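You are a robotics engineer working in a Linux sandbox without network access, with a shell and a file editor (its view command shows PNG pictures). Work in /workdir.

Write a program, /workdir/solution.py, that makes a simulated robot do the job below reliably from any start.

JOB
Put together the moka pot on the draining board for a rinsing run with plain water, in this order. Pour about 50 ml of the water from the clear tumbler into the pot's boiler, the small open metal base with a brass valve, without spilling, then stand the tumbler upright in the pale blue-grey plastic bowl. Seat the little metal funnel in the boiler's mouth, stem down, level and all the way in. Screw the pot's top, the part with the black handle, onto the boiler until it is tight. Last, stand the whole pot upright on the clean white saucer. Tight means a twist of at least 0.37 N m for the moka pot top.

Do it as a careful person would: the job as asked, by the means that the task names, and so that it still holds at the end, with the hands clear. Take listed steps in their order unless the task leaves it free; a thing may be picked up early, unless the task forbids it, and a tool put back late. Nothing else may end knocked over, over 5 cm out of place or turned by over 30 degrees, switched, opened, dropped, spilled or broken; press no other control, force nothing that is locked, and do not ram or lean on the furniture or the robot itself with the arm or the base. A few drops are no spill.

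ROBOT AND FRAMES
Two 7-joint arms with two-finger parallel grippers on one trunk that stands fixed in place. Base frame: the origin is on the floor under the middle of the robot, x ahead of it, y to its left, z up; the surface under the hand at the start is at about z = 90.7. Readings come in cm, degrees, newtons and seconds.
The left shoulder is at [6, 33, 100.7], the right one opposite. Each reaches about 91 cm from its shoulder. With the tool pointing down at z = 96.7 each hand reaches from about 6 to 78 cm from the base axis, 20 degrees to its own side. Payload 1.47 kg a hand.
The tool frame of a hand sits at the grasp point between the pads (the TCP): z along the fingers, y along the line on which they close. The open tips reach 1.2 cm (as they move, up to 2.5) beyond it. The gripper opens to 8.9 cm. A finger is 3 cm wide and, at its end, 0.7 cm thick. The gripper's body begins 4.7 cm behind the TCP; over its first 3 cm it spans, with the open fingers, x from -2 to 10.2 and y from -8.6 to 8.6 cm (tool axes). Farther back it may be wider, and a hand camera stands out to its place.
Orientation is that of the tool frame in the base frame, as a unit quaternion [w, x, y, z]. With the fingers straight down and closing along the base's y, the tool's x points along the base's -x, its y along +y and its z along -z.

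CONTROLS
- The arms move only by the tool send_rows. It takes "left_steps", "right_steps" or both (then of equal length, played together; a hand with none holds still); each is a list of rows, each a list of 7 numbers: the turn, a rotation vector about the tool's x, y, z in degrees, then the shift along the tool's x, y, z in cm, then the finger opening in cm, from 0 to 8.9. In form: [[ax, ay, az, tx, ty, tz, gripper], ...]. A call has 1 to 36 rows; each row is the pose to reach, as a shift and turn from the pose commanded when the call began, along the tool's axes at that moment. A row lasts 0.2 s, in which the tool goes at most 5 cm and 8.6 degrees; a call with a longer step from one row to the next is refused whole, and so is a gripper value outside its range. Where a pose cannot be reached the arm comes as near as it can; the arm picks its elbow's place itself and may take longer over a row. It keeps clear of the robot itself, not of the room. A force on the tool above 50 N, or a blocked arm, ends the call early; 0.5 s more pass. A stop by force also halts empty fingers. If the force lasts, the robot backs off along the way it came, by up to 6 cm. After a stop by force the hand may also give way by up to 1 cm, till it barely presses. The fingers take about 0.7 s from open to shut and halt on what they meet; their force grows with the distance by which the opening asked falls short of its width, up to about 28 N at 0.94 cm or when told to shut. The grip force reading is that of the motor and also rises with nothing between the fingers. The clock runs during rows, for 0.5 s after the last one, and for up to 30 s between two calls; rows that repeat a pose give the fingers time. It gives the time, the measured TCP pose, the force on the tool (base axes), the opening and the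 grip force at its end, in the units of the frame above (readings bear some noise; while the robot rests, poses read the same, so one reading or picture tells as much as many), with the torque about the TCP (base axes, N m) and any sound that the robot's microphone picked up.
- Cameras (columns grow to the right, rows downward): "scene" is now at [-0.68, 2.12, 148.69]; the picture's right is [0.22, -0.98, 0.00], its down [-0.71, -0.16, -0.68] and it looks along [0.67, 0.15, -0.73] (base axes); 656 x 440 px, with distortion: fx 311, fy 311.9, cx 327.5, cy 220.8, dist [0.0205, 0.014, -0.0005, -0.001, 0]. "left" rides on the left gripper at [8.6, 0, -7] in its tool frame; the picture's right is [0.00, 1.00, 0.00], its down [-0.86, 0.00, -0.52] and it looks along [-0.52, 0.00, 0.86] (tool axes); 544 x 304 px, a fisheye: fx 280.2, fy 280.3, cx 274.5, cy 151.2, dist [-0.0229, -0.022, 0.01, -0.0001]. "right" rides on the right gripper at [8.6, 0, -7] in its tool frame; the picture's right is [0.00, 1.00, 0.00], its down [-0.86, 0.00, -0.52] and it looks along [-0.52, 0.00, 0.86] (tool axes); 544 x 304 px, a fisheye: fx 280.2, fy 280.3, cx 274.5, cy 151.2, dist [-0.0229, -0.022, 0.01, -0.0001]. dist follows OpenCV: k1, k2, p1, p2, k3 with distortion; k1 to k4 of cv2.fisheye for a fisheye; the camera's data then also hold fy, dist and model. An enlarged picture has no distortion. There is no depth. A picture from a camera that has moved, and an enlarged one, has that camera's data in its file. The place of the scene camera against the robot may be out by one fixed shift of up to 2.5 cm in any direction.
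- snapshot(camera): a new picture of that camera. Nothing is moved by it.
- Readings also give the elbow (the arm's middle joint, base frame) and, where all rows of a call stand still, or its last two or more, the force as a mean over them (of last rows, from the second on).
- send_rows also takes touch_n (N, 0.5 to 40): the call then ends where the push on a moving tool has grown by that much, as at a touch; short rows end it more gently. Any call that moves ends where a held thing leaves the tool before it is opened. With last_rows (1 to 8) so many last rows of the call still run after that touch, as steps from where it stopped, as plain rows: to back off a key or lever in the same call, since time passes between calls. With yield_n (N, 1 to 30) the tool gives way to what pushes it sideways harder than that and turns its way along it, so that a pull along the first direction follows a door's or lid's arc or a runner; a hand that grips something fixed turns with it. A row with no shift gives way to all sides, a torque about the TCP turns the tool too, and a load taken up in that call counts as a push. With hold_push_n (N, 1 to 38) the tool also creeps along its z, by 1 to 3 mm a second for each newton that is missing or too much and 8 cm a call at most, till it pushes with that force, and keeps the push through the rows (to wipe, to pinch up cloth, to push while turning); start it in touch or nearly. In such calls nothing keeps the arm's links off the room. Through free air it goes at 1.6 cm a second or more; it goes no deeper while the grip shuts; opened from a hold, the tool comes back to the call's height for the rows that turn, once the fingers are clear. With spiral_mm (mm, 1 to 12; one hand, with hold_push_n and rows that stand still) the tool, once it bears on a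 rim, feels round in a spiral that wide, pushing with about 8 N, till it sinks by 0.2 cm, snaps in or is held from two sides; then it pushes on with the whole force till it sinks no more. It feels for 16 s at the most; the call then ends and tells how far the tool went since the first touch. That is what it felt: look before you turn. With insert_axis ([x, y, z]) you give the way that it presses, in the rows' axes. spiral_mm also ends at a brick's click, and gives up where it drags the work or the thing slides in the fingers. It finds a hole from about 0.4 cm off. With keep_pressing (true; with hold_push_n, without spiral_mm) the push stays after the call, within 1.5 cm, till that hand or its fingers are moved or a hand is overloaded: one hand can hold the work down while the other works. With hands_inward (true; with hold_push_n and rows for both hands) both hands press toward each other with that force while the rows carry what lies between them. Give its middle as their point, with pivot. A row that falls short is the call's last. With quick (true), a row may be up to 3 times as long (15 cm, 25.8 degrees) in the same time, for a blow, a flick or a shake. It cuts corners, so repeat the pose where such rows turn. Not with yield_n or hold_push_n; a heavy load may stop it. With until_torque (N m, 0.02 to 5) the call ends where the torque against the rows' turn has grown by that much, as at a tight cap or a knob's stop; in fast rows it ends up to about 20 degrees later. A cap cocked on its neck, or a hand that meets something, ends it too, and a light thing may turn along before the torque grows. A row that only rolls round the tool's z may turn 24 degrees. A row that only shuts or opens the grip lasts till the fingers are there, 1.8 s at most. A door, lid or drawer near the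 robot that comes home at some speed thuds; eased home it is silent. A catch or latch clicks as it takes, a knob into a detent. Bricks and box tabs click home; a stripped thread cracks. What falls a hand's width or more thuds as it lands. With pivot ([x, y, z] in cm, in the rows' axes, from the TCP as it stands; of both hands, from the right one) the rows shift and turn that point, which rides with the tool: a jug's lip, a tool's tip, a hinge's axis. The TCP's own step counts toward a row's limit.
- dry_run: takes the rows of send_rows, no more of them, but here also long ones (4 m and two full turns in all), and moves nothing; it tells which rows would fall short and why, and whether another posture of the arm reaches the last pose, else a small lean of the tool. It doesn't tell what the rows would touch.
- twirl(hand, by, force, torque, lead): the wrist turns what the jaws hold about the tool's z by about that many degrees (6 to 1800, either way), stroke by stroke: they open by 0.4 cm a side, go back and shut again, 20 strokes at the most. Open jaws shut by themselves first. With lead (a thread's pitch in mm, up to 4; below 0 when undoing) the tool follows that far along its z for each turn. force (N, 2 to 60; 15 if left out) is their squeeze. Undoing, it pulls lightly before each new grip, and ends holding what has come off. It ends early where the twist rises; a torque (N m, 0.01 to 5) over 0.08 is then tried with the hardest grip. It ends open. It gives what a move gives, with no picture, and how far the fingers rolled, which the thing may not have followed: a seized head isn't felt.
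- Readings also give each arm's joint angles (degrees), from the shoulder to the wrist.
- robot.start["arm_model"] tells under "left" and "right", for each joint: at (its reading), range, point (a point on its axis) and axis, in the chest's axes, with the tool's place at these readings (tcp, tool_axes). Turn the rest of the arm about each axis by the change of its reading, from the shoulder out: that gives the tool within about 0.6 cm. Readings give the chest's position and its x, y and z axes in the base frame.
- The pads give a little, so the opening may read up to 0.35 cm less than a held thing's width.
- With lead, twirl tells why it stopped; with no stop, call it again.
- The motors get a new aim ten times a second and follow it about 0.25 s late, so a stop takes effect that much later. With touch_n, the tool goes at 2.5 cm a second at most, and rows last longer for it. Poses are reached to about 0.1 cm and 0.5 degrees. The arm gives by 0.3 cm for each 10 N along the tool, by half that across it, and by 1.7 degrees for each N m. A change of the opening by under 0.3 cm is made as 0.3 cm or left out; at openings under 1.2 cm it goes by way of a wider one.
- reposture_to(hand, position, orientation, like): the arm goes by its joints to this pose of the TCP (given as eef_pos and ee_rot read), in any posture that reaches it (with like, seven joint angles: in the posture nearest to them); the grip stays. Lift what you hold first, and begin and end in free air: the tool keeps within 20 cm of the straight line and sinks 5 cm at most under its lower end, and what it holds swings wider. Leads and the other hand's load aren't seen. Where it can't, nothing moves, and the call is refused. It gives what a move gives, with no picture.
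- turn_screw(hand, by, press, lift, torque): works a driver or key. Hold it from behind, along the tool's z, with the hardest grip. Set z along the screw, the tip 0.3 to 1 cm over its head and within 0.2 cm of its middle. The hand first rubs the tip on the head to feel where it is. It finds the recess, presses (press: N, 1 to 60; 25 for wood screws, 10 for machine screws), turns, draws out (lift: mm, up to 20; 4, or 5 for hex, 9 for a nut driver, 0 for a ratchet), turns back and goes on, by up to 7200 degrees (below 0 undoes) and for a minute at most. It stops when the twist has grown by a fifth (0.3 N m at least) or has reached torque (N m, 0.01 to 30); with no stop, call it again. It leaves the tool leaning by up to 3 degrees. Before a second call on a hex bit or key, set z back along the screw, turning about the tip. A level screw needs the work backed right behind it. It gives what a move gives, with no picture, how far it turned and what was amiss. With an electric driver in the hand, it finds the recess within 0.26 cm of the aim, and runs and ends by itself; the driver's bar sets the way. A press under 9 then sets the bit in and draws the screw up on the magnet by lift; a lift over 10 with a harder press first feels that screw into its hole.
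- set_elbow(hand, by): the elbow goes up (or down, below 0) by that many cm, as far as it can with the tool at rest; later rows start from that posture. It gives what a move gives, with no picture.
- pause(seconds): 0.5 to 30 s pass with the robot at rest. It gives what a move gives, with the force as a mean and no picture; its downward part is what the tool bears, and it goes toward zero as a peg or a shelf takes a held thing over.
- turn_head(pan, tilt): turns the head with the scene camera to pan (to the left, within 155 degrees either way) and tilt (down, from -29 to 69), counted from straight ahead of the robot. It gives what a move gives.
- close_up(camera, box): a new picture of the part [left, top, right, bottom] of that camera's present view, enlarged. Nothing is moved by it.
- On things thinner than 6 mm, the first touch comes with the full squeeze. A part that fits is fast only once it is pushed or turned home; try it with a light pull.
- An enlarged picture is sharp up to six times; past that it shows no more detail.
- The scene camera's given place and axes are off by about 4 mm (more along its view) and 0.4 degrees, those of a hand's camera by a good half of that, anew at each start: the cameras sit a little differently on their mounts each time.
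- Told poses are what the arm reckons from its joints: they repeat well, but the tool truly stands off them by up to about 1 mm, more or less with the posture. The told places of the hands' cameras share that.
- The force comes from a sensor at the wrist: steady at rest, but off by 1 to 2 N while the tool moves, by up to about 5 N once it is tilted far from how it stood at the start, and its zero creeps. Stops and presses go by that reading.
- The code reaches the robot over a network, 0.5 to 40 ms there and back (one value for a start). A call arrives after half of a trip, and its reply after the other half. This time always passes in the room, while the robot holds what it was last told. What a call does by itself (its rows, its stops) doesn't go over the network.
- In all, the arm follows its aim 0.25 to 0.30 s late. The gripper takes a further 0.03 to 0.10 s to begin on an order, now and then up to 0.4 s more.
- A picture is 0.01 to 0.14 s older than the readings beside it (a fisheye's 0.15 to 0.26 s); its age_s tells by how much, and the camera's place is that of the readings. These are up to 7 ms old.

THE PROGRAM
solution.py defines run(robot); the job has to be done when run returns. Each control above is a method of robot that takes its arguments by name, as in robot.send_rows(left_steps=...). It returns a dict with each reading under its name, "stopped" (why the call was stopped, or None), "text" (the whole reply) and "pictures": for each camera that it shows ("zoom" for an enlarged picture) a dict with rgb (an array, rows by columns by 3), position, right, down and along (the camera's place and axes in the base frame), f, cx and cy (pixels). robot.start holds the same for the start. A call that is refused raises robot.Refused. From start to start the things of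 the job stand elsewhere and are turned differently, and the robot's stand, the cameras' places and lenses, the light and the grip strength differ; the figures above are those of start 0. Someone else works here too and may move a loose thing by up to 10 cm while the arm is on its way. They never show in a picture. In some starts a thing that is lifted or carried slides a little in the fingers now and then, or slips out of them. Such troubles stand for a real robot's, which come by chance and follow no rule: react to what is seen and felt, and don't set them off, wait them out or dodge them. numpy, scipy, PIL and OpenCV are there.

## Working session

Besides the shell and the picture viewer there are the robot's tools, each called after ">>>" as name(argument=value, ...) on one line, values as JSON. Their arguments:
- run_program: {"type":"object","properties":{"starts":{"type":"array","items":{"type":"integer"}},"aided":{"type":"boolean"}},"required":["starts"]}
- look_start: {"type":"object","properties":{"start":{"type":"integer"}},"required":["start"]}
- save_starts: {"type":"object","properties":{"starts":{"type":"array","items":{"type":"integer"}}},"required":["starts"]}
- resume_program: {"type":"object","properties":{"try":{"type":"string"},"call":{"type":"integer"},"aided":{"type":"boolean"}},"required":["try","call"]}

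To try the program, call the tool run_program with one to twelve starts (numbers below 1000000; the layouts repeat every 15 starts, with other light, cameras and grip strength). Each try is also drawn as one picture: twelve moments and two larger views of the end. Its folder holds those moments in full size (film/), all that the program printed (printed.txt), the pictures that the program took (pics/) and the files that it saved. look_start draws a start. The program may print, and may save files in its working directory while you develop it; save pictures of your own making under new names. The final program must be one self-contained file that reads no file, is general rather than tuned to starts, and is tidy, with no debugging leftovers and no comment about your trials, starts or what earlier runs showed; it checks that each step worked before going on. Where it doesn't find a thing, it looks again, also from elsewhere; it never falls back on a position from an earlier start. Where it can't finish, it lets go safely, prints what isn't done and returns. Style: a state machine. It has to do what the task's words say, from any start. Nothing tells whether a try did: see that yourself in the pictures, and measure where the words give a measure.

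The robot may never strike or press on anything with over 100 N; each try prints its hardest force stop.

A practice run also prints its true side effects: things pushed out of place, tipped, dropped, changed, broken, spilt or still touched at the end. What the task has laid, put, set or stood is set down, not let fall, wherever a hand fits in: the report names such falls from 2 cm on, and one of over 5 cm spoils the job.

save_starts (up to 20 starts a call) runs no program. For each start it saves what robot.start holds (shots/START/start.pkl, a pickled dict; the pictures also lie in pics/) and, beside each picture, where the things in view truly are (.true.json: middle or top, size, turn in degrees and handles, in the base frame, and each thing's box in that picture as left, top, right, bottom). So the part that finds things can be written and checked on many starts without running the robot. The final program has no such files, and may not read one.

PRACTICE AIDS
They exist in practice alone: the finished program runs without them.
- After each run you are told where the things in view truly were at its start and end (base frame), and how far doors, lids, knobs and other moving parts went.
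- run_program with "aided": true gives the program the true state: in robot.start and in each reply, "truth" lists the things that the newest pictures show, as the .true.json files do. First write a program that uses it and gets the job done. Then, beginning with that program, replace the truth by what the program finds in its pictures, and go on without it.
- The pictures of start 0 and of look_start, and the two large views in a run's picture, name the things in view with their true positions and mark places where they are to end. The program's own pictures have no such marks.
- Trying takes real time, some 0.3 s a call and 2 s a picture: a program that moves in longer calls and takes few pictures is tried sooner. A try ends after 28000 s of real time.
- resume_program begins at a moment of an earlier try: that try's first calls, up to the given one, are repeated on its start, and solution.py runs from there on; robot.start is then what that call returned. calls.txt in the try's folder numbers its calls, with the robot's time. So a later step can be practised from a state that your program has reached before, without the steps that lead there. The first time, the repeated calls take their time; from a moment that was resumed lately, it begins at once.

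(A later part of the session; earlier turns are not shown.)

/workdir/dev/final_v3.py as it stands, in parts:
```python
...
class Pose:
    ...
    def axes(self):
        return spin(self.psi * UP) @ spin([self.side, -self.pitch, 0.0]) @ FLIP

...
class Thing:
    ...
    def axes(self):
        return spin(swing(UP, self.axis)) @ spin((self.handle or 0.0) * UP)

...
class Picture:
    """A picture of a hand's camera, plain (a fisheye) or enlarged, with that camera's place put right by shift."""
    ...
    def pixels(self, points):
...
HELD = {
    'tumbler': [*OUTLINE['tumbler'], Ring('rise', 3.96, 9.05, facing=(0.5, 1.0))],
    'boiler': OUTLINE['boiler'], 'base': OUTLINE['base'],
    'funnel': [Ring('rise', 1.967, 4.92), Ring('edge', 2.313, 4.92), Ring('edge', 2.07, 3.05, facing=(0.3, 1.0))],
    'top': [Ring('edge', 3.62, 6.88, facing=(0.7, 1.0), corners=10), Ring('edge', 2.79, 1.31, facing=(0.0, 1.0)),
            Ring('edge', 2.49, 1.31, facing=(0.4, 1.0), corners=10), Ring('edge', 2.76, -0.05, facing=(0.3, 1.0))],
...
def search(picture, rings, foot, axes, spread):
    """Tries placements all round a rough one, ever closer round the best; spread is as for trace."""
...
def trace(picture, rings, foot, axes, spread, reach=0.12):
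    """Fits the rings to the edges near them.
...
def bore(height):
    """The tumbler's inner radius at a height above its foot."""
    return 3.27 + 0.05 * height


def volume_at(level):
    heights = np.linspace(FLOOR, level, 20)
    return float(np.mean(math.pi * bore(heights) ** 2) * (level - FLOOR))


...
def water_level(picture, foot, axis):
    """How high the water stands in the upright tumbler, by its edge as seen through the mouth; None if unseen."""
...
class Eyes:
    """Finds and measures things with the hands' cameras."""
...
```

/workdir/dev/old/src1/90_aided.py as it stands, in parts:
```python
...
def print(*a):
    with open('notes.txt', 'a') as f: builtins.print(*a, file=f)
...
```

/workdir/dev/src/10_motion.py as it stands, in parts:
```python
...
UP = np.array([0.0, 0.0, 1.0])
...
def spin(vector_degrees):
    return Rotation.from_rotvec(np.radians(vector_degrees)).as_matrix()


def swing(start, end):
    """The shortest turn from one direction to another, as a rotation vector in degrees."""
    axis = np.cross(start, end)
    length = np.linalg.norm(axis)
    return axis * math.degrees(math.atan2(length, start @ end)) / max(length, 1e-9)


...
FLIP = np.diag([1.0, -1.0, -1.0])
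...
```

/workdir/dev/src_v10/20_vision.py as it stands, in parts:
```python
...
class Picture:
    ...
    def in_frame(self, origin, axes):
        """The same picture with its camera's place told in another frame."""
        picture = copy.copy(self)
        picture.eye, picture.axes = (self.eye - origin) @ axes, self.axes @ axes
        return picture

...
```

View /tmp/ends.png

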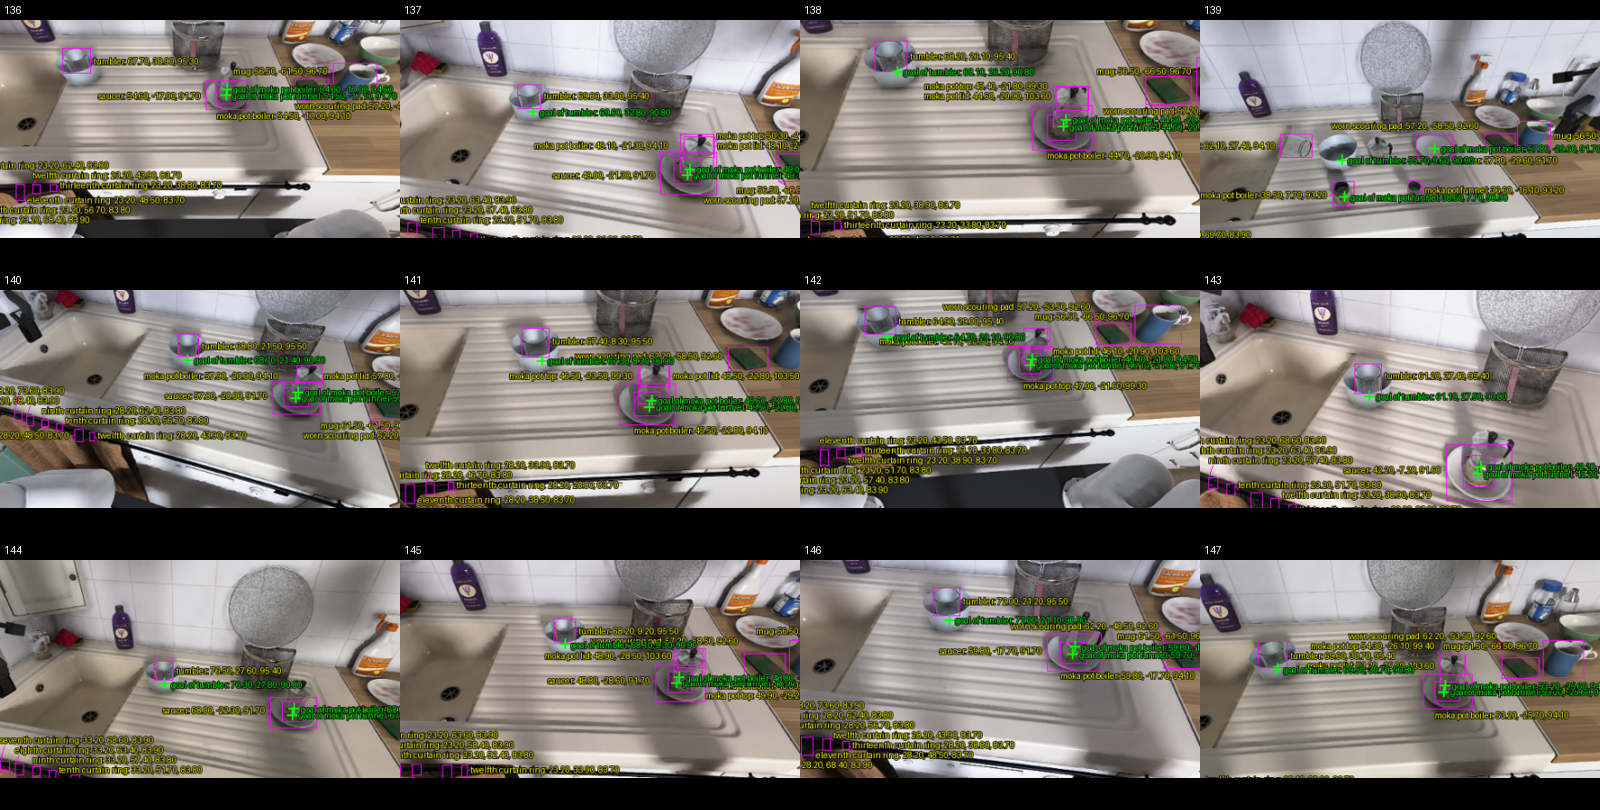

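```bash
cd /workdir; python3 - <<'E'
from PIL import Image, ImageDraw
def sheet(s,names,out):
    W=Image.new('RGB',(3*544,((len(names)+2)//3)*304))
    for i,n in enumerate(names):
        im=Image.open(f'runs/059_start{s}/pics/{n}.png').convert('RGB'); im.thumbnail((544,304))
        W.paste(im,((i%3)*544,(i//3)*304)); ImageDraw.Draw(W).text(((i%3)*544+4,(i//3)*304+4),n,fill='red')
    W.save(out)
sheet(139,['139_left','156_left','160_zoom','179_left','209_left','171_zoom'],'/tmp/a.png')
sheet(136,['088_left','097_left','101_right','109_left','112_left','192_zoom'],'/tmp/b.png')
E
cat dev/src/30_water.py; grep -n "def water" -A32 dev/src/35_eyes.py;  grep -n "def measure" -A32 dev/src/35_eyes.py; grep -n "def sight" -A32 dev/src/35_eyes.py
```

```text
# ---------------------------------------------------------------- water

FLOOR = 1.2


def bore(height):
    """The tumbler's inner radius at a height above its foot."""
    return 3.27 + 0.05 * height


def volume_at(level):
    heights = np.linspace(FLOOR, level, 20)
    return float(np.mean(math.pi * bore(heights) ** 2) * (level - FLOOR))


def kept_at(tilt):
    """The volume that the tumbler holds below its lip at a tilt."""
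    top = SIZE['tumbler'][1]
    heights = np.linspace(FLOOR, top, 200)
    radii = bore(heights)
    chord = np.clip((bore(top) - (top - heights) / math.tan(math.radians(tilt))) / radii, -1, 1)
    return float(np.mean(radii ** 2 * (np.arccos(chord) - chord * np.sqrt(1 - chord ** 2))) * (top - FLOOR))


def tilt_keeping(volume):
    return brentq(lambda tilt: kept_at(tilt) - np.clip(volume, 2, 280), 5, 89)


def water_level(picture, foot, axis):
    """How high the water stands in the upright tumbler, by its edge as seen through the mouth; None if unseen."""
    rim = foot + SIZE['tumbler'][1] * axis
    heights = np.arange(FLOOR, 8.6, 0.03)
    angles = np.linspace(0, 2 * math.pi, 90, endpoint=False)
    wall = (foot + heights[:, None, None] * axis
            + bore(heights)[:, None, None] * np.column_stack([np.cos(angles), np.sin(angles), 0 * angles]))
    ways = wall - picture.eye
    in_mouth = picture.eye + ways * ((rim[2] - picture.eye[2]) / ways[..., 2:])
    rgb = np.log(picture.colours(wall))
    rgb[np.linalg.norm(in_mouth - rim, axis=-1) > 3.5] = math.nan
    teal = rgb[..., 1] + 0.5 * rgb[..., 2] - 1.75 * rgb[..., 0]
    drops = teal[:-8] - teal[8:]
    scores = [np.median(row[row == row]) if (row == row).sum() > 15 else 0.0 for row in drops]
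    note('level', max(scores), heights[4 + np.argmax(scores)])  #D
    if max(scores) < 0.03:
        return None
    level = heights[4 + np.argmax(scores)]
    for _ in range(2):
        ring = Ring('rise', bore(level), level)
        found = trace(picture, [ring], foot + level * (axis - UP), np.eye(3), [0.2, 0.2, 0.3, 0.01, 0.01, 0.01], 0.1)[0]
        level += 0.85 * (found[2] - foot[2])
    return level
188:    def water(self, arm):
189-        """The water in the upright tumbler in the hand, in ml."""
190-        for _ in range(2):
191-            self.link('pause', seconds=1.0)
192-            seen = self.check_load(arm)
193-            level = seen and water_level(*seen)
194-            if level:
195-                return volume_at(level)
196-        raise Trouble('no water can be seen in the tumbler')
144:    def measure(self, arm, known, others):
145-        """Where a thing is exactly; None if it isn't seen."""
146-        if known.lies:
147-            return self.fallen([self.look(arm)], known.name, known, 10.0, others)
148-        sighting = self.sight(arm, known, others)
149-        if sighting is None:
150-            return None
151-        return sighting.at_height(known.foot[2] + on_board(sighting.thing.foot)[2] - on_board(known.foot)[2])
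152-
153-    def calibrate(self, arm, sightings):
154-        """Works out how far a camera sits off its told place, from sightings of one thing from opposite sides."""
155-        def misses(unknown):
156-            offs = [seen.thing.foot + seen.tool_axes @ unknown[:3] - on_board(unknown[3:]) for seen in sightings]
157-            return np.concatenate([off - 0.85 * (off @ seen.ray) * seen.ray for off, seen in zip(offs, sightings)])
158-
159-        error = self.errors[arm.side] + least_squares(misses, [0, 0, 0, *sightings[0].thing.foot[:2]]).x[:3]
160-        note('calibrated', arm.side, error)  #D
161-        if np.linalg.norm(error[:2]) > 0.9:
162-            raise Trouble(f'the {sightings[0].thing.name} is seen at two places')
163-        self.errors[arm.side] = error
164-
165-    def check_load(self, arm):
166-        """Measures how the load sits in the fingers now; returns the picture, its foot and axis, or None if unseen."""
167-        picture, pose, load = self.look(arm), arm.pose, arm.load
168-        rings = (OUTLINE if load.aslant and load.name != 'tumbler' else HELD)[load.name]
169-        play, frame = np.array(self.PLAY[load.name]), pose.axes @ FLIP
170-        inside = picture.in_frame(pose.at, frame)
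171-        believed = FLIP @ load.foot, spin(swing(UP, FLIP @ load.axis)) @ spin((load.handle or 0.0) * UP)
172-        foot, axes, quality = trace(inside, rings, *believed, play / 2, 0.1)
173-        searches = [(1, 0.03)] if load.name == 'tumbler' and not load.aslant else [(1, 0.03), (3, 0.12)]
174-        for times, gain in searches:
175-            fit = trace(inside, rings, *search(inside, rings, *believed, times * play), play / 2, 0.1)
176-            note('held', load.name, times, 'q', [quality, fit[2]], 'low', fit[0] + rings[-1].height * fit[1][:, 2] - believed[0] - rings[-1].height * believed[1][:, 2], 'turn', swing(believed[1][:, 2], fit[1][:, 2]))  #D
124:    def sight(self, arm, known, others):
125-        """Fits a thing's outline in an enlarged picture; None if it isn't seen."""
126-        picture, name = self.look(arm), known.name
127-        foot = self.spot(picture, known, others, 11.0)
128-        if foot is None:
129-            return None
130-        ring = OUTLINE[name][0]
131-        outline = picture.pixels(foot + replace(ring, radius=ring.radius + 1.0).points(24)[0])
132-        zoom = self.enlarge(arm, (outline.min(0) + outline.max(0)) / 2, np.ptp(outline, axis=0).max() / 2)
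133-        handle = handle_heading([picture], foot, name)
134-        spread = [0.3, 0.3, 0.3, 0.01, 0.01, 0.01 if handle is None else 5.0]
135-        leeway = 0.015 if self.errors[arm.side].any() else 0.075
136-        fitted, axes, quality = narrow_down(zoom, OUTLINE[name], foot, spin((handle or 0.0) * UP), spread, leeway)
137-        note('fit', name, quality, fitted - foot)  #D
138-        if quality < 0.25 or abs(fitted[2] - foot[2]) > 1.5:
139-            return None
140-        ray = fitted + ring.height * UP - zoom.eye
141-        return Sighting(Thing(name, fitted, None if handle is None else bearing(axes[:, 0])), quality,
142-                        arm.pose.axes, ray / np.linalg.norm(ray))
143-
144-    def measure(self, arm, known, others):
145-        """Where a thing is exactly; None if it isn't seen."""
146-        if known.lies:
147-            return self.fallen([self.look(arm)], known.name, known, 10.0, others)
148-        sighting = self.sight(arm, known, others)
149-        if sighting is None:
150-            return None
151-        return sighting.at_height(known.foot[2] + on_board(sighting.thing.foot)[2] - on_board(known.foot)[2])
152-
153-    def calibrate(self, arm, sightings):
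154-        """Works out how far a camera sits off its told place, from sightings of one thing from opposite sides."""
155-        def misses(unknown):
156-            offs = [seen.thing.foot + seen.tool_axes @ unknown[:3] - on_board(unknown[3:]) for seen in sightings]
```

View /tmp/a.png

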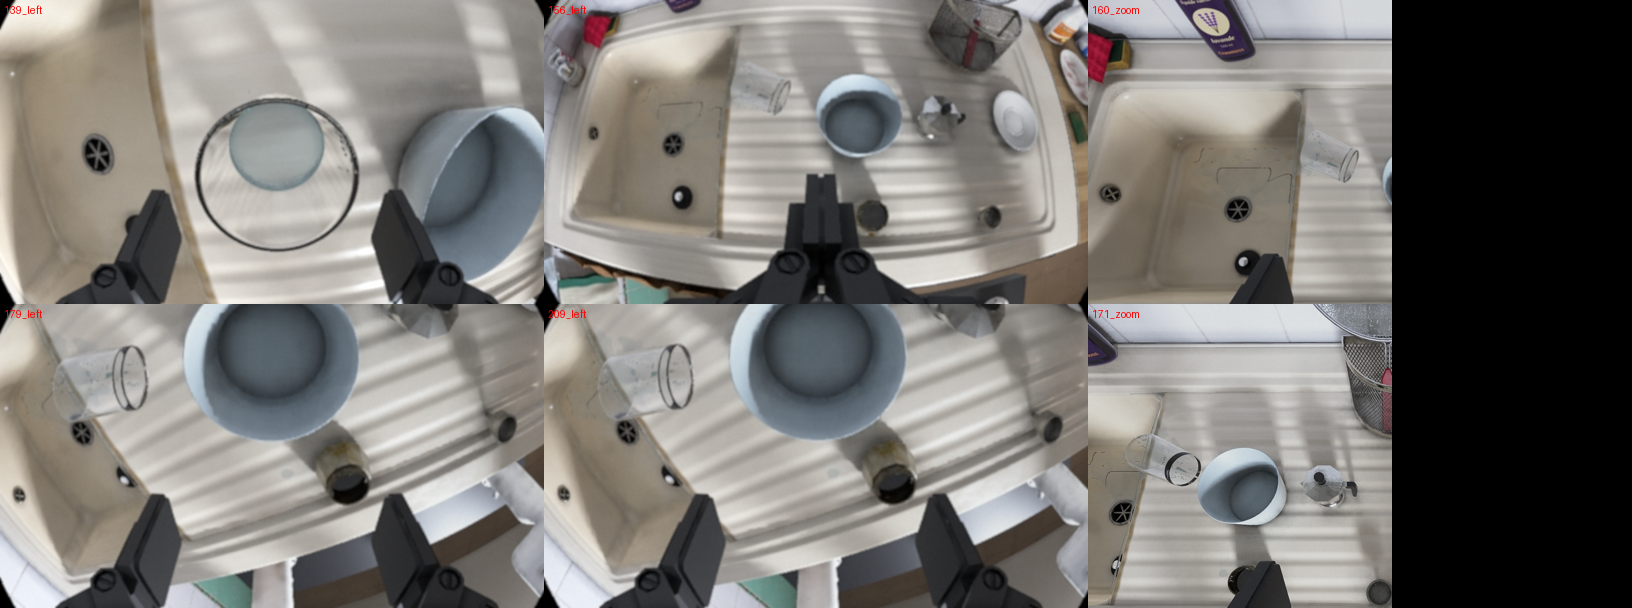

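View /tmp/b.png

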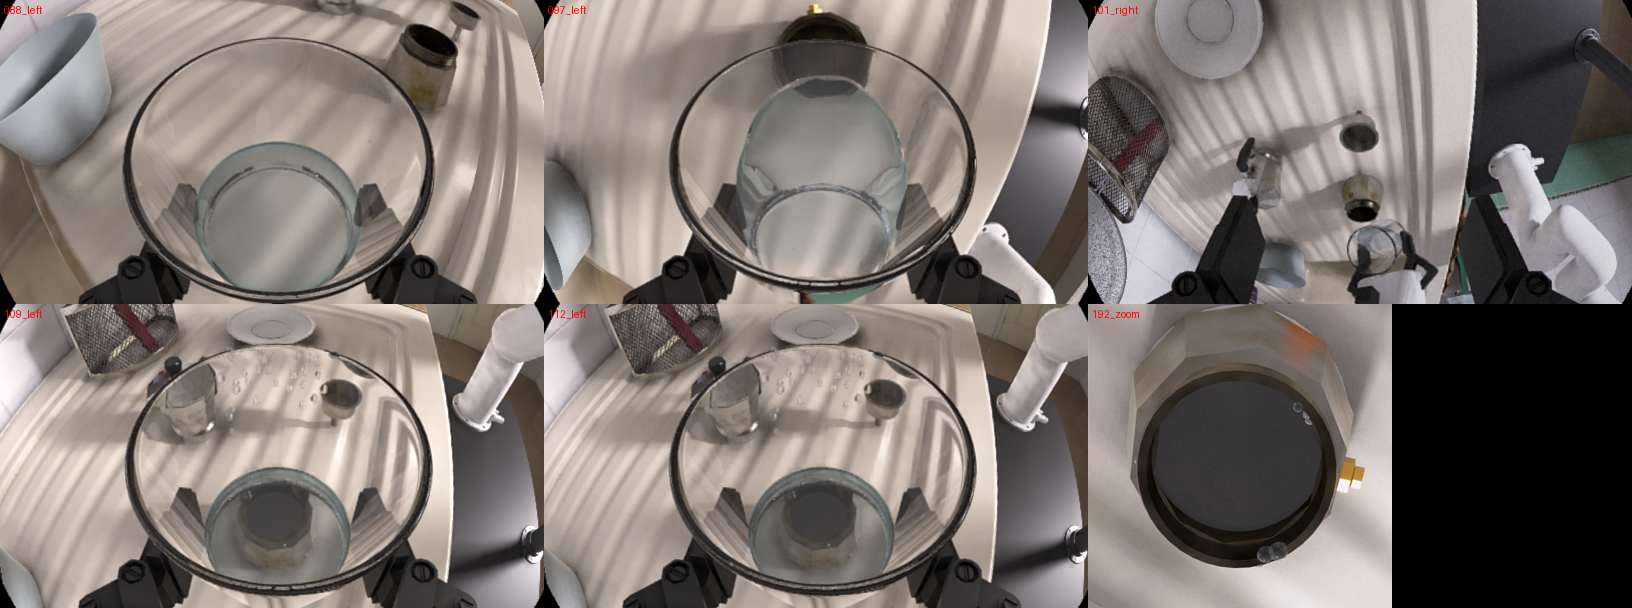

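```bash
cd /workdir; ls dev/*.py dev/*.sh; sed -n 165,187p dev/src/35_eyes.py; grep -n "class Picture" -A60 dev/src/20_vision.py | head -90; cat runs/059_start136/pics/109_left.json; grep -ln "water_level" dev/*.py
```

```text
dev/base.py
dev/cj.py
dev/e1.py
dev/e10.py
dev/e2.py
dev/e3.py
dev/e4.py
dev/e5.py
dev/e6.py
dev/e7.py
dev/e8.py
dev/e9.py
dev/ed.py
dev/final.sh
dev/final_v1.py
dev/final_v2.py
dev/final_v3.py
dev/lay.py
dev/logs.py
dev/mk.sh
dev/mont.py
dev/nt.sh
dev/plan.py
dev/pud.py
dev/r1.py
dev/r2.py
dev/rs.sh
dev/sm.sh
dev/u.py
dev/unwrap.py
dev/vt.py
    def check_load(self, arm):
        """Measures how the load sits in the fingers now; returns the picture, its foot and axis, or None if unseen."""
        picture, pose, load = self.look(arm), arm.pose, arm.load
        rings = (OUTLINE if load.aslant and load.name != 'tumbler' else HELD)[load.name]
        play, frame = np.array(self.PLAY[load.name]), pose.axes @ FLIP
        inside = picture.in_frame(pose.at, frame)
        believed = FLIP @ load.foot, spin(swing(UP, FLIP @ load.axis)) @ spin((load.handle or 0.0) * UP)
        foot, axes, quality = trace(inside, rings, *believed, play / 2, 0.1)
        searches = [(1, 0.03)] if load.name == 'tumbler' and not load.aslant else [(1, 0.03), (3, 0.12)]
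        for times, gain in searches:
            fit = trace(inside, rings, *search(inside, rings, *believed, times * play), play / 2, 0.1)
            note('held', load.name, times, 'q', [quality, fit[2]], 'low', fit[0] + rings[-1].height * fit[1][:, 2] - believed[0] - rings[-1].height * believed[1][:, 2], 'turn', swing(believed[1][:, 2], fit[1][:, 2]))  #D
            if fit[2] > quality + gain:
                foot, axes, quality = fit
            if quality > 0.35:
                break
        else:
            return None
        axis = FLIP @ axes[:, 2] if np.linalg.norm(swing(FLIP @ axes[:, 2], load.axis)) > 2.0 else load.axis
        height = rings[-1].height
        arm.load = replace(load, axis=axis, foot=FLIP @ (foot + height * axes[:, 2]) - height * axis)
        return picture, pose.at + frame @ foot, frame @ axes[:, 2]

5:class Picture:
6-    """A picture of a hand's camera, plain (a fisheye) or enlarged, with that camera's place put right by shift."""
7-
8-    def __init__(self, data, shift=np.zeros(3)):
9-        u, _, vt = np.linalg.svd(np.array([data['right'], data['down'], data['along']], float))
10-        self.axes, self.eye = u @ vt, np.array(data['position'], float) + shift
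11-        self.focal = np.array([data['f'], data.get('fy') or data['f']])
12-        self.middle = np.array([data['cx'], data['cy']])
13-        self.bend = data['dist'] if data.get('model') == 'fisheye' else None
14-        grain = 1.0 if self.bend is None else 0.6
15-        self.rgb = cv2.GaussianBlur(np.asarray(data['rgb'], np.float32), (0, 0), grain) + 8.0
16-
17-    def pixels(self, points):
18-        seen = (points - self.eye) @ self.axes.T
19-        if self.bend is None:
20-            return self.middle + self.focal * seen[..., :2] / np.maximum(seen[..., 2:], 1e-6)
21-        off_axis = np.linalg.norm(seen[..., :2], axis=-1, keepdims=True) + 1e-9
22-        angle = np.arctan2(off_axis, seen[..., 2:])
23-        bent = angle * np.polyval([*self.bend[::-1], 1.0], np.minimum(angle, 1.2) ** 2)
24-        return self.middle + self.focal * seen[..., :2] * bent / off_axis
25-
26-    def in_frame(self, origin, axes):
27-        """The same picture with its camera's place told in another frame."""
28-        picture = copy.copy(self)
29-        picture.eye, picture.axes = (self.eye - origin) @ axes, self.axes @ axes
30-        return picture
31-
32-    def slopes(self, blur):
33-        """The way in which it gets brighter at each pixel, with a length that nears 1 at a clear edge."""
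34-        light = cv2.GaussianBlur(brightness(self.rgb), (0, 0), blur)
35-        slopes = np.nan_to_num(np.stack(np.gradient(light)[::-1], axis=-1)) * blur
36-        return slopes / np.sqrt((slopes ** 2).sum(-1, keepdims=True) + 0.025 ** 2)
37-
38-    def hide(self, corners):
39-        """Blanks the part of the picture that a convex body covers."""
40-        hull = cv2.convexHull(np.clip(self.pixels(corners), -5000, 5000).astype(np.int32))
41-        cv2.fillConvexPoly(self.rgb, hull, (math.nan,) * 3)
42-
43-    def colours(self, points, blur=0.0):
44-        """The colours at an array of points with two index axes, blurred over so many cm; nan outside the picture."""
45-        rgb = self.rgb
46-        if blur:
47-            distance = np.linalg.norm(points.mean(axis=(0, 1)) - self.eye)
48-            rgb = cv2.GaussianBlur(rgb, (0, 0), max(0.3, blur * self.focal[0] / distance))
49-        return cv2.remap(rgb, self.pixels(points).astype(np.float32), None, cv2.INTER_LINEAR,
50-                         borderValue=(math.nan,) * 3)
51-
52-
53-def plan(pictures, corner, cell, shape, z):
54-    """The level plane at height z as seen from straight above: rows go along x, columns along y."""
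55-    points = np.full((*shape, 3), z, np.float32)
56-    points[..., :2] = corner + cell * np.indices(shape).transpose(1, 2, 0)
57-    rgb = pictures[0].colours(points, 0.4 * cell)
58-    for picture in pictures[1:]:
59-        rgb = np.where(np.isnan(rgb), picture.colours(points, 0.4 * cell), rgb)
60-    return rgb
61-
62-
63-def brightness(rgb):
64-    return np.log(rgb.mean(axis=-1))
65-
{"position": [39.65, 23.02, 115.29], "right": [-0.9433, -0.3321, -0.0002], "down": [-0.2725, 0.7742, -0.5712], "along": [0.1899, -0.5388, -0.8208], "f": 280.2, "cx": 274.5, "cy": 151.2, "fy": 280.3, "dist": [-0.0229, -0.022, 0.01, -0.0001], "model": "fisheye", "age_s": 0.204}dev/final_v1.py
dev/final_v2.py
dev/final_v3.py
```

```bash
cd /workdir; cat > /tmp/lv.py <<'E'
import sys, json, glob, os, math
sys.path.insert(0,'/workdir/dev')
import numpy as np
from PIL import Image, ImageDraw
import final_v3 as S
C=np.array([[0,1,0],[-0.857,0,-0.515],[-0.515,0,0.857]])
def load(p):
    d=json.load(open(p[:-4]+'.json')); d['rgb']=np.array(Image.open(p).convert('RGB')); return d
def meas(p):
    d=load(p); pic=S.Picture(d)
    R=pic.axes.T@C; at=pic.eye-R@np.array([8.6,0,-7])
    pitch=math.degrees(math.acos(-R[2,2]))
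    if not 60<pitch<72: return None
    h=R[:,2].copy(); h[2]=0; h/=np.linalg.norm(h)
    foot=at-3.5*S.UP+1.05*h
    rings=S.HELD['tumbler']; play=np.array(S.Eyes.PLAY['tumbler'])
    f,ax,q=S.trace(pic,rings,*S.search(pic,rings,foot,np.eye(3),play),play/2,0.1)
    if q<0.35: return None
    lv=S.water_level(pic,f,ax[:,2])
    return d,pic,f,ax,q,lv
for s in sys.argv[1:]:
    out=[]; tiles=[]
    for p in sorted(glob.glob(f'runs/059_start{s}/pics/*_left.png'))[:24]:
        m=meas(p)
        if m and m[5]:
            d,pic,f,ax,q,lv=m
            out.append('%s q%.2f lv %.2f v %.0f'%(os.path.basename(p)[:3],q,lv,S.volume_at(lv)))
            if s=='136':
                im=Image.fromarray(d['rgb']).resize((544*3,304*3),Image.LANCZOS); dr=ImageDraw.Draw(im)
                for L,c in((lv,'red'),):
                    a=np.linspace(0,6.283,40)
                    px=pic.pixels(f+L*ax[:,2]+S.bore(L)*np.column_stack([np.cos(a),np.sin(a),0*a]))
                    for x,y in (px+.5)*3: dr.ellipse((x-1.5,y-1.5,x+1.5,y+1.5),fill=c)
                tiles.append(im.crop((540,380,1140,912)))
    print(s,' | '.join(out))
    if tiles:
        W=Image.new('RGB',(600*len(tiles),532))
        for i,t in enumerate(tiles): W.paste(t,(600*i,0))
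        W.save('/tmp/c.png')
E
python3 /tmp/lv.py 136 137 138 139 140 141 142 143 144 145 146 147
```

```text
136 088 q0.75 lv 3.85 v 96 | 109 q0.36 lv 2.78 v 56 | 112 q0.38 lv 2.77 v 56 | 122 q0.42 lv 2.15 v 34
137 119 q0.74 lv 4.10 v 106 | 142 q0.44 lv 2.99 v 64 | 146 q0.44 lv 2.87 v 60
138 089 q0.60 lv 4.18 v 109 | 112 q0.68 lv 2.82 v 58 | 115 q0.68 lv 2.82 v 58 | 126 q0.65 lv 2.82 v 58
139 081 q0.73 lv 3.89 v 98 | 105 q0.37 lv 2.66 v 52 | 116 q0.36 lv 2.77 v 56
140 088 q0.60 lv 3.89 v 97 | 111 q0.66 lv 2.58 v 49 | 115 q0.66 lv 2.58 v 49 | 123 q0.61 lv 2.57 v 49
141 081 q0.60 lv 3.68 v 90 | 141 q0.66 lv 3.68 v 90 | 164 q0.60 lv 2.36 v 41 | 167 q0.61 lv 2.36 v 41 | 175 q0.57 lv 2.35 v 41
142 084 q0.56 lv 3.87 v 97 | 105 q0.56 lv 2.90 v 61 | 108 q0.57 lv 2.91 v 61 | 128 q0.56 lv 2.40 v 43 | 131 q0.55 lv 2.40 v 43 | 141 q0.61 lv 2.39 v 42
143 136 q0.46 lv 2.63 v 51 | 140 q0.46 lv 2.82 v 58
144 118 q0.62 lv 4.19 v 109 | 143 q0.64 lv 2.91 v 61 | 146 q0.63 lv 2.91 v 61 | 156 q0.58 lv 2.90 v 61
145 085 q0.59 lv 3.91 v 98 | 107 q0.64 lv 2.53 v 47 | 110 q0.68 lv 2.53 v 47 | 123 q0.47 lv 2.49 v 46 | 164 q0.60 lv 2.54 v 48 | 172 q0.61 lv 2.54 v 48
146 085 q0.68 lv 3.53 v 84 | 107 q0.73 lv 2.19 v 35 | 110 q0.73 lv 2.18 v 35 | 121 q0.41 lv 2.10 v 32
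147 083 q0.68 lv 3.91 v 98 | 104 q0.67 lv 2.57 v 49 | 107 q0.69 lv 2.57 v 49 | 118 q0.61 lv 2.56 v 49
```

View /tmp/c.png

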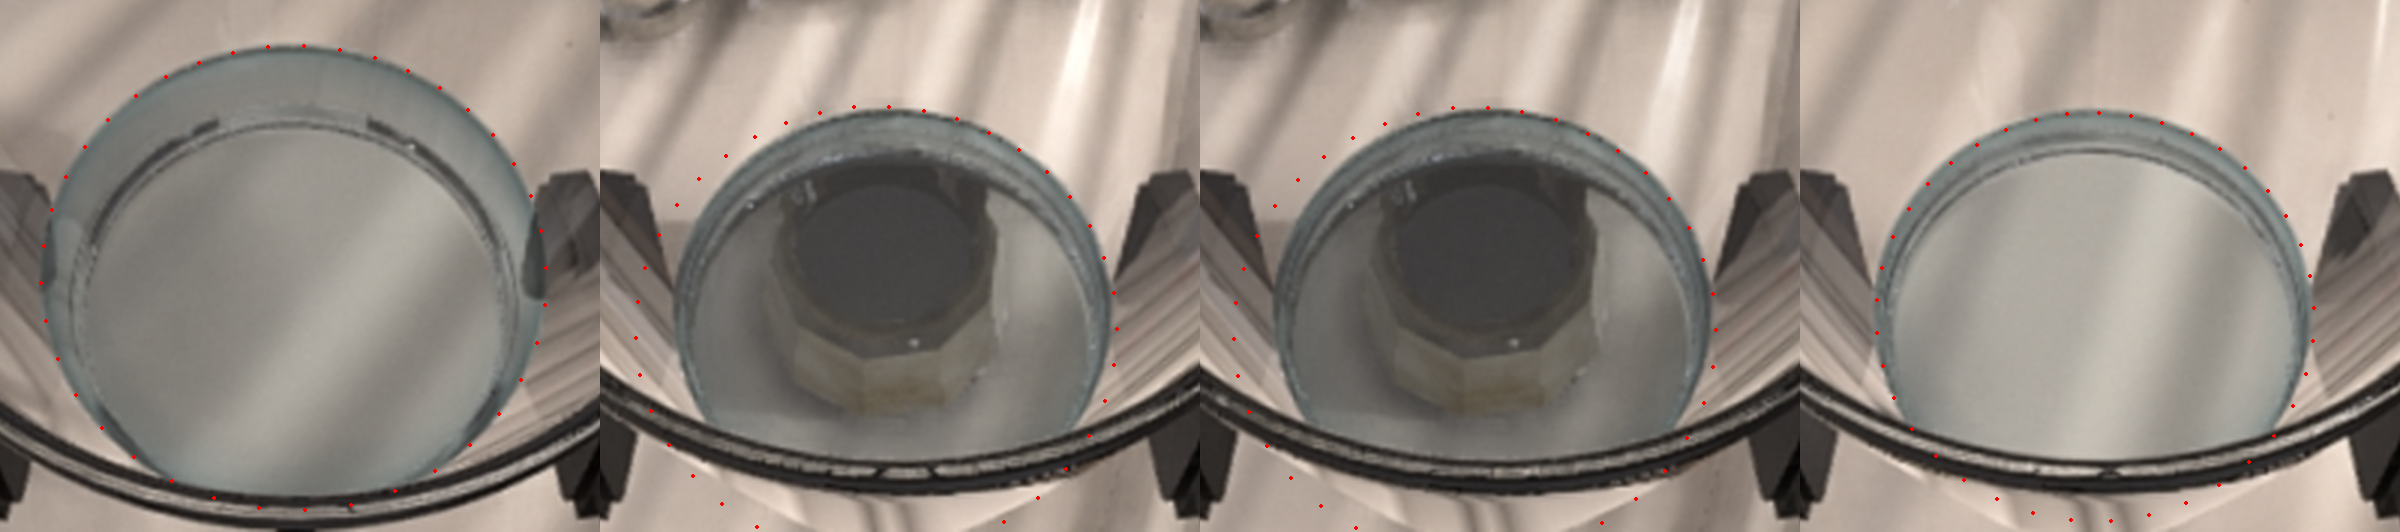

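```bash
cd /workdir; grep -n "PLAY = " -A4 dev/src/35_eyes.py; grep -n "^HELD" -A8 dev/src/20_vision.py;  grep -n "def search" -A28 dev/src/20_vision.py; grep -n "def spot" -A26 dev/src/35_eyes.py; grep -n "def has_slid" -A12 dev/src/10_motion.py; cat > /tmp/lv2.py <<'E'
import sys, json, glob, os, math
sys.path.insert(0,'/workdir/dev')
import numpy as np
from PIL import Image, ImageDraw
import final_v3 as S
C=np.array([[0,1,0],[-0.857,0,-0.515],[-0.515,0,0.857]])
def load(p):
    d=json.load(open(p[:-4]+'.json')); d['rgb']=np.array(Image.open(p).convert('RGB')); return d
rings=S.HELD['tumbler']; play=np.array(S.Eyes.PLAY['tumbler'])
def run(s,names):
    ld=None
    for n in names:
        pic=S.Picture(load(f'runs/059_start{s}/pics/{n}_left.png'))
        R=pic.axes.T@C; at=pic.eye-R@np.array([8.6,0,-7])
        if ld is None:
            h=R[:,2].copy(); h[2]=0; h/=np.linalg.norm(h)
            ld=((-3.5*S.UP+1.05*h)@R, S.UP@R)
        frame=R@S.FLIP; inside=pic.in_frame(at,frame)
        bel=S.FLIP@ld[0], S.spin(S.swing(S.UP,S.FLIP@ld[1]))
        res=[S.trace(inside,rings,*bel,play/2,0.1)]
        for t in (1,3): res.append(S.trace(inside,rings,*S.search(inside,rings,*bel,t*play),play/2,0.1))
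        print(s,n,'pitch %.1f'%math.degrees(math.acos(-R[2,2])),' | '.join('q%.2f up %.1f side %.1f rim %s'%(q,math.degrees(math.asin((S.FLIP@ax[:,2])[0])),math.degrees(math.asin((S.FLIP@ax[:,2])[1])),np.round(S.FLIP@(f+rings[-1].height*ax[:,2]),2)) for f,ax,q in res))
        f,ax,q=max(res,key=lambda r:r[2]); ld=(S.FLIP@f,S.FLIP@ax[:,2])
run(136,['088','097','109','112','122'])
for s in (142,140):
    names=[os.path.basename(p)[:3] for p in sorted(glob.glob(f'runs/059_start{s}/pics/*_left.png'))]
    run(s,[n for n in names if 84<=int(n)<=116])
E
python3 /tmp/lv2.py
```

```text
25:    PLAY = {'tumbler': (0.5, 0.1, 0.5, 2.0, 5.0, 0.01), 'top': (0.15, 0.1, 0.4, 5.0, 2.0, 1.0),
26-            'funnel': (0.2, 0.1, 0.3, 4.0, 3.0, 0.01)}
27-    PLAY.update(pot=PLAY['top'], boiler=PLAY['funnel'], base=PLAY['funnel'])
28-
29-    def __init__(self, link):
123:HELD = {
124-    'tumbler': [*OUTLINE['tumbler'], Ring('rise', 3.96, 9.05, facing=(0.5, 1.0))],
125-    'boiler': OUTLINE['boiler'], 'base': OUTLINE['base'],
126-    'funnel': [Ring('rise', 1.967, 4.92), Ring('edge', 2.313, 4.92), Ring('edge', 2.07, 3.05, facing=(0.3, 1.0))],
127-    'top': [Ring('edge', 3.62, 6.88, facing=(0.7, 1.0), corners=10), Ring('edge', 2.79, 1.31, facing=(0.0, 1.0)),
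128-            Ring('edge', 2.49, 1.31, facing=(0.4, 1.0), corners=10), Ring('edge', 2.76, -0.05, facing=(0.3, 1.0))],
129-}
130-SIGNS['base'] = SIGNS['boiler']
131-SIGNS['pot'], OUTLINE['pot'], HELD['pot'] = ([replace(ring, height=ring.height + TOP_SEAT) for ring in rings['top']]
198:def search(picture, rings, foot, axes, spread):
199-    """Tries placements all round a rough one, ever closer round the best; spread is as for trace."""
200-    pivot, spread = rings[0].height * UP, np.asarray(spread)
201-    points, normals, signs = visible(rings, 48, (picture.eye - foot) @ axes)
202-    random, kept = np.random.default_rng(0), np.zeros((1, 6))
203-    for blur, step in ((4.0, 1.0), (3.0, 0.4), (2.0, 0.2), (1.5, 0.1)):
204-        trials = np.vstack([kept, random.choice(kept, 3000) + step * random.normal(size=(3000, 6))])
205-        turned = (spin(trials[:, 3:] * spread[3:]) @ axes).transpose(0, 2, 1)
206-        feet = foot + axes @ pivot + trials[:, :3] * spread[:3] - pivot @ turned
207-        scores = agreement(picture, picture.slopes(blur), feet[:, None] + points @ turned,
208-                           np.cross(UP, normals) @ turned, signs).mean(1) - 0.01 * (trials ** 2).sum(1)
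209-        kept = trials[np.argsort(-scores)[:40]]
210-    return feet[scores.argmax()], turned[scores.argmax()].T
211-
212-
213-def trace(picture, rings, foot, axes, spread, reach=0.12):
214-    """Fits the rings to the edges near them.
215-
216-    spread is how far x, y, z (cm) and the turns about them (degrees) may be off.
217-    Returns the foot, the axes and the share of the outline that lies on edges.
218-    """
219-    pivot, spread = rings[0].height * UP, np.asarray(spread, float)
220-    points, normals, signs = visible(rings, 120, (picture.eye - foot) @ axes)
221-    points, signs = points - pivot, signs[:, None]
222-
223-    def placed(change):
224-        turned = spin(change[3:] * spread[3:]) @ axes
225-        return foot + axes @ pivot + change[:3] * spread[:3], turned
226-
103:    def spot(self, picture, known, others, within):
104-        """Where a thing shows best near its known place, or None."""
105-        cell, low = 0.12, known.foot[:2] - within
106-        scores = np.max([likeness([picture], SIGNS[known.name], low, low + 2 * within, known.foot[2] + off, cell)
107-                         for off in (-0.25, 0.0, 0.25)], axis=0)
108-        nearby = [other for other in others if apart(other.foot, known.foot) > 2.5]
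109-        places = self.rule_out(scores, low, cell, known.name, nearby)
110-        scores -= 0.1 * (np.linalg.norm(places - known.foot[:2], axis=-1) > 1.5)
111-        score, place = peak(scores, low, cell)
112-        note('spot', known.name, score, place - known.foot[:2])  #D
113-        return known.foot + on_board(place) - on_board(known.foot) if score > self.LEAST[known.name] else None
114-
115-    def still_there(self, arm, known, others):
116-        picture, spread = self.look(arm), [0.15, 0.15, 0.1, 0.01, 0.01, 0.01]
117-        quality = trace(picture, OUTLINE[known.name], known.foot, known.axes, spread, 0.25)[2]
118-        note('outline', known.name, quality)  #D
119-        if quality > (0.38 if known.name == 'saucer' else 0.55):
120-            return True
121-        foot = self.spot(picture, known, others, 11.0)
122-        return foot is not None and apart(foot, known.foot) < 1.0
123-
124-    def sight(self, arm, known, others):
125-        """Fits a thing's outline in an enlarged picture; None if it isn't seen."""
126-        picture, name = self.look(arm), known.name
127-        foot = self.spot(picture, known, others, 11.0)
128-        if foot is None:
129-            return None
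418:    def has_slid(self):
419-        """Whether the load has moved in the fingers since it was taken, by its looks or by their opening."""
420-        return (np.linalg.norm(self.load.middle - self.as_taken.middle) > 0.6
421-                or abs(self.reading('opening') - self.as_taken.width) > 0.06)
422-
423-    def sag(self):
424-        """How much lower than believed the load may hang: a tumbler held from the side can slide down to its rim."""
425-        return 7.0 if self.load.name == 'tumbler' and self.load.aslant and self.has_slid() else 0.0
136 088 pitch 66.0 q0.19 up 65.2 side 0.1 rim [ 5.47  0.   -1.27] | q0.69 up 66.4 side -0.4 rim [ 5.62  0.1  -0.82] | q0.75 up 64.9 side -0.4 rim [ 5.57  0.09 -0.96]
136 097 pitch 18.0 q0.53 up 65.9 side -0.5 rim [ 5.55  0.09 -0.84] | q0.64 up 67.6 side -0.1 rim [ 5.61  0.11 -0.77] | q0.64 up 67.6 side -0.1 rim [ 5.61  0.11 -0.76]
136 109 pitch 65.8 q0.75 up 67.4 side -0.2 rim [ 5.6   0.11 -0.75] | q0.76 up 67.4 side -0.2 rim [ 5.6   0.11 -0.75] | q0.76 up 67.4 side -0.2 rim [ 5.6   0.11 -0.75]
136 112 pitch 65.8 q0.75 up 67.4 side -0.2 rim [ 5.6   0.11 -0.75] | q0.76 up 67.4 side -0.2 rim [ 5.6   0.11 -0.75] | q0.74 up 67.4 side -0.2 rim [ 5.6   0.11 -0.75]
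136 122 pitch 65.8 q0.82 up 67.4 side -0.2 rim [ 5.61  0.11 -0.75] | q0.82 up 67.4 side -0.1 rim [ 5.61  0.11 -0.75] | q0.81 up 67.4 side -0.1 rim [ 5.61  0.11 -0.75]
142 084 pitch 65.7 q0.20 up 64.1 side 0.0 rim [ 5.46  0.06 -1.42] | q0.56 up 64.4 side -0.3 rim [ 5.73 -0.13 -1.61] | q0.58 up 64.4 side -0.2 rim [ 5.73 -0.12 -1.61]
142 093 pitch 17.7 q0.53 up 65.1 side -0.1 rim [ 5.76 -0.11 -1.56] | q0.52 up 65.0 side -0.0 rim [ 5.75 -0.11 -1.56] | q0.53 up 65.0 side -0.0 rim [ 5.76 -0.11 -1.56]
142 105 pitch 65.8 q0.57 up 64.1 side -0.0 rim [ 5.72 -0.12 -1.62] | q0.56 up 64.1 side -0.2 rim [ 5.72 -0.13 -1.61] | q0.56 up 64.2 side -0.2 rim [ 5.73 -0.12 -1.61]
142 108 pitch 65.8 q0.56 up 64.2 side -0.2 rim [ 5.72 -0.13 -1.61] | q0.54 up 64.1 side -0.2 rim [ 5.72 -0.13 -1.61] | q0.57 up 64.1 side -0.0 rim [ 5.72 -0.12 -1.62]
142 114 pitch 9.6 q0.54 up 65.0 side -0.1 rim [ 5.76 -0.12 -1.57] | q0.53 up 65.0 side -0.2 rim [ 5.76 -0.12 -1.57] | q0.54 up 65.0 side -0.1 rim [ 5.76 -0.12 -1.57]
140 088 pitch 65.4 q0.26 up 66.4 side 1.5 rim [ 5.53  0.05 -1.37] | q0.59 up 63.8 side 0.2 rim [ 5.58 -0.17 -1.27] | q0.62 up 64.9 side 0.2 rim [ 5.62 -0.18 -1.18]
140 098 pitch 17.2 q0.56 up 65.1 side 0.4 rim [ 5.63 -0.16 -1.19] | q0.56 up 65.0 side 0.5 rim [ 5.63 -0.16 -1.19] | q0.56 up 65.1 side 0.4 rim [ 5.63 -0.16 -1.19]
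140 111 pitch 65.7 q0.65 up 63.5 side 0.2 rim [ 5.57 -0.19 -1.28] | q0.64 up 63.5 side 0.2 rim [ 5.57 -0.19 -1.28] | q0.64 up 63.5 side 0.2 rim [ 5.57 -0.18 -1.29]
140 115 pitch 65.7 q0.65 up 63.6 side 0.2 rim [ 5.57 -0.19 -1.28] | q0.66 up 63.6 side 0.2 rim [ 5.57 -0.19 -1.28] | q0.66 up 63.6 side 0.2 rim [ 5.57 -0.19 -1.29]
```

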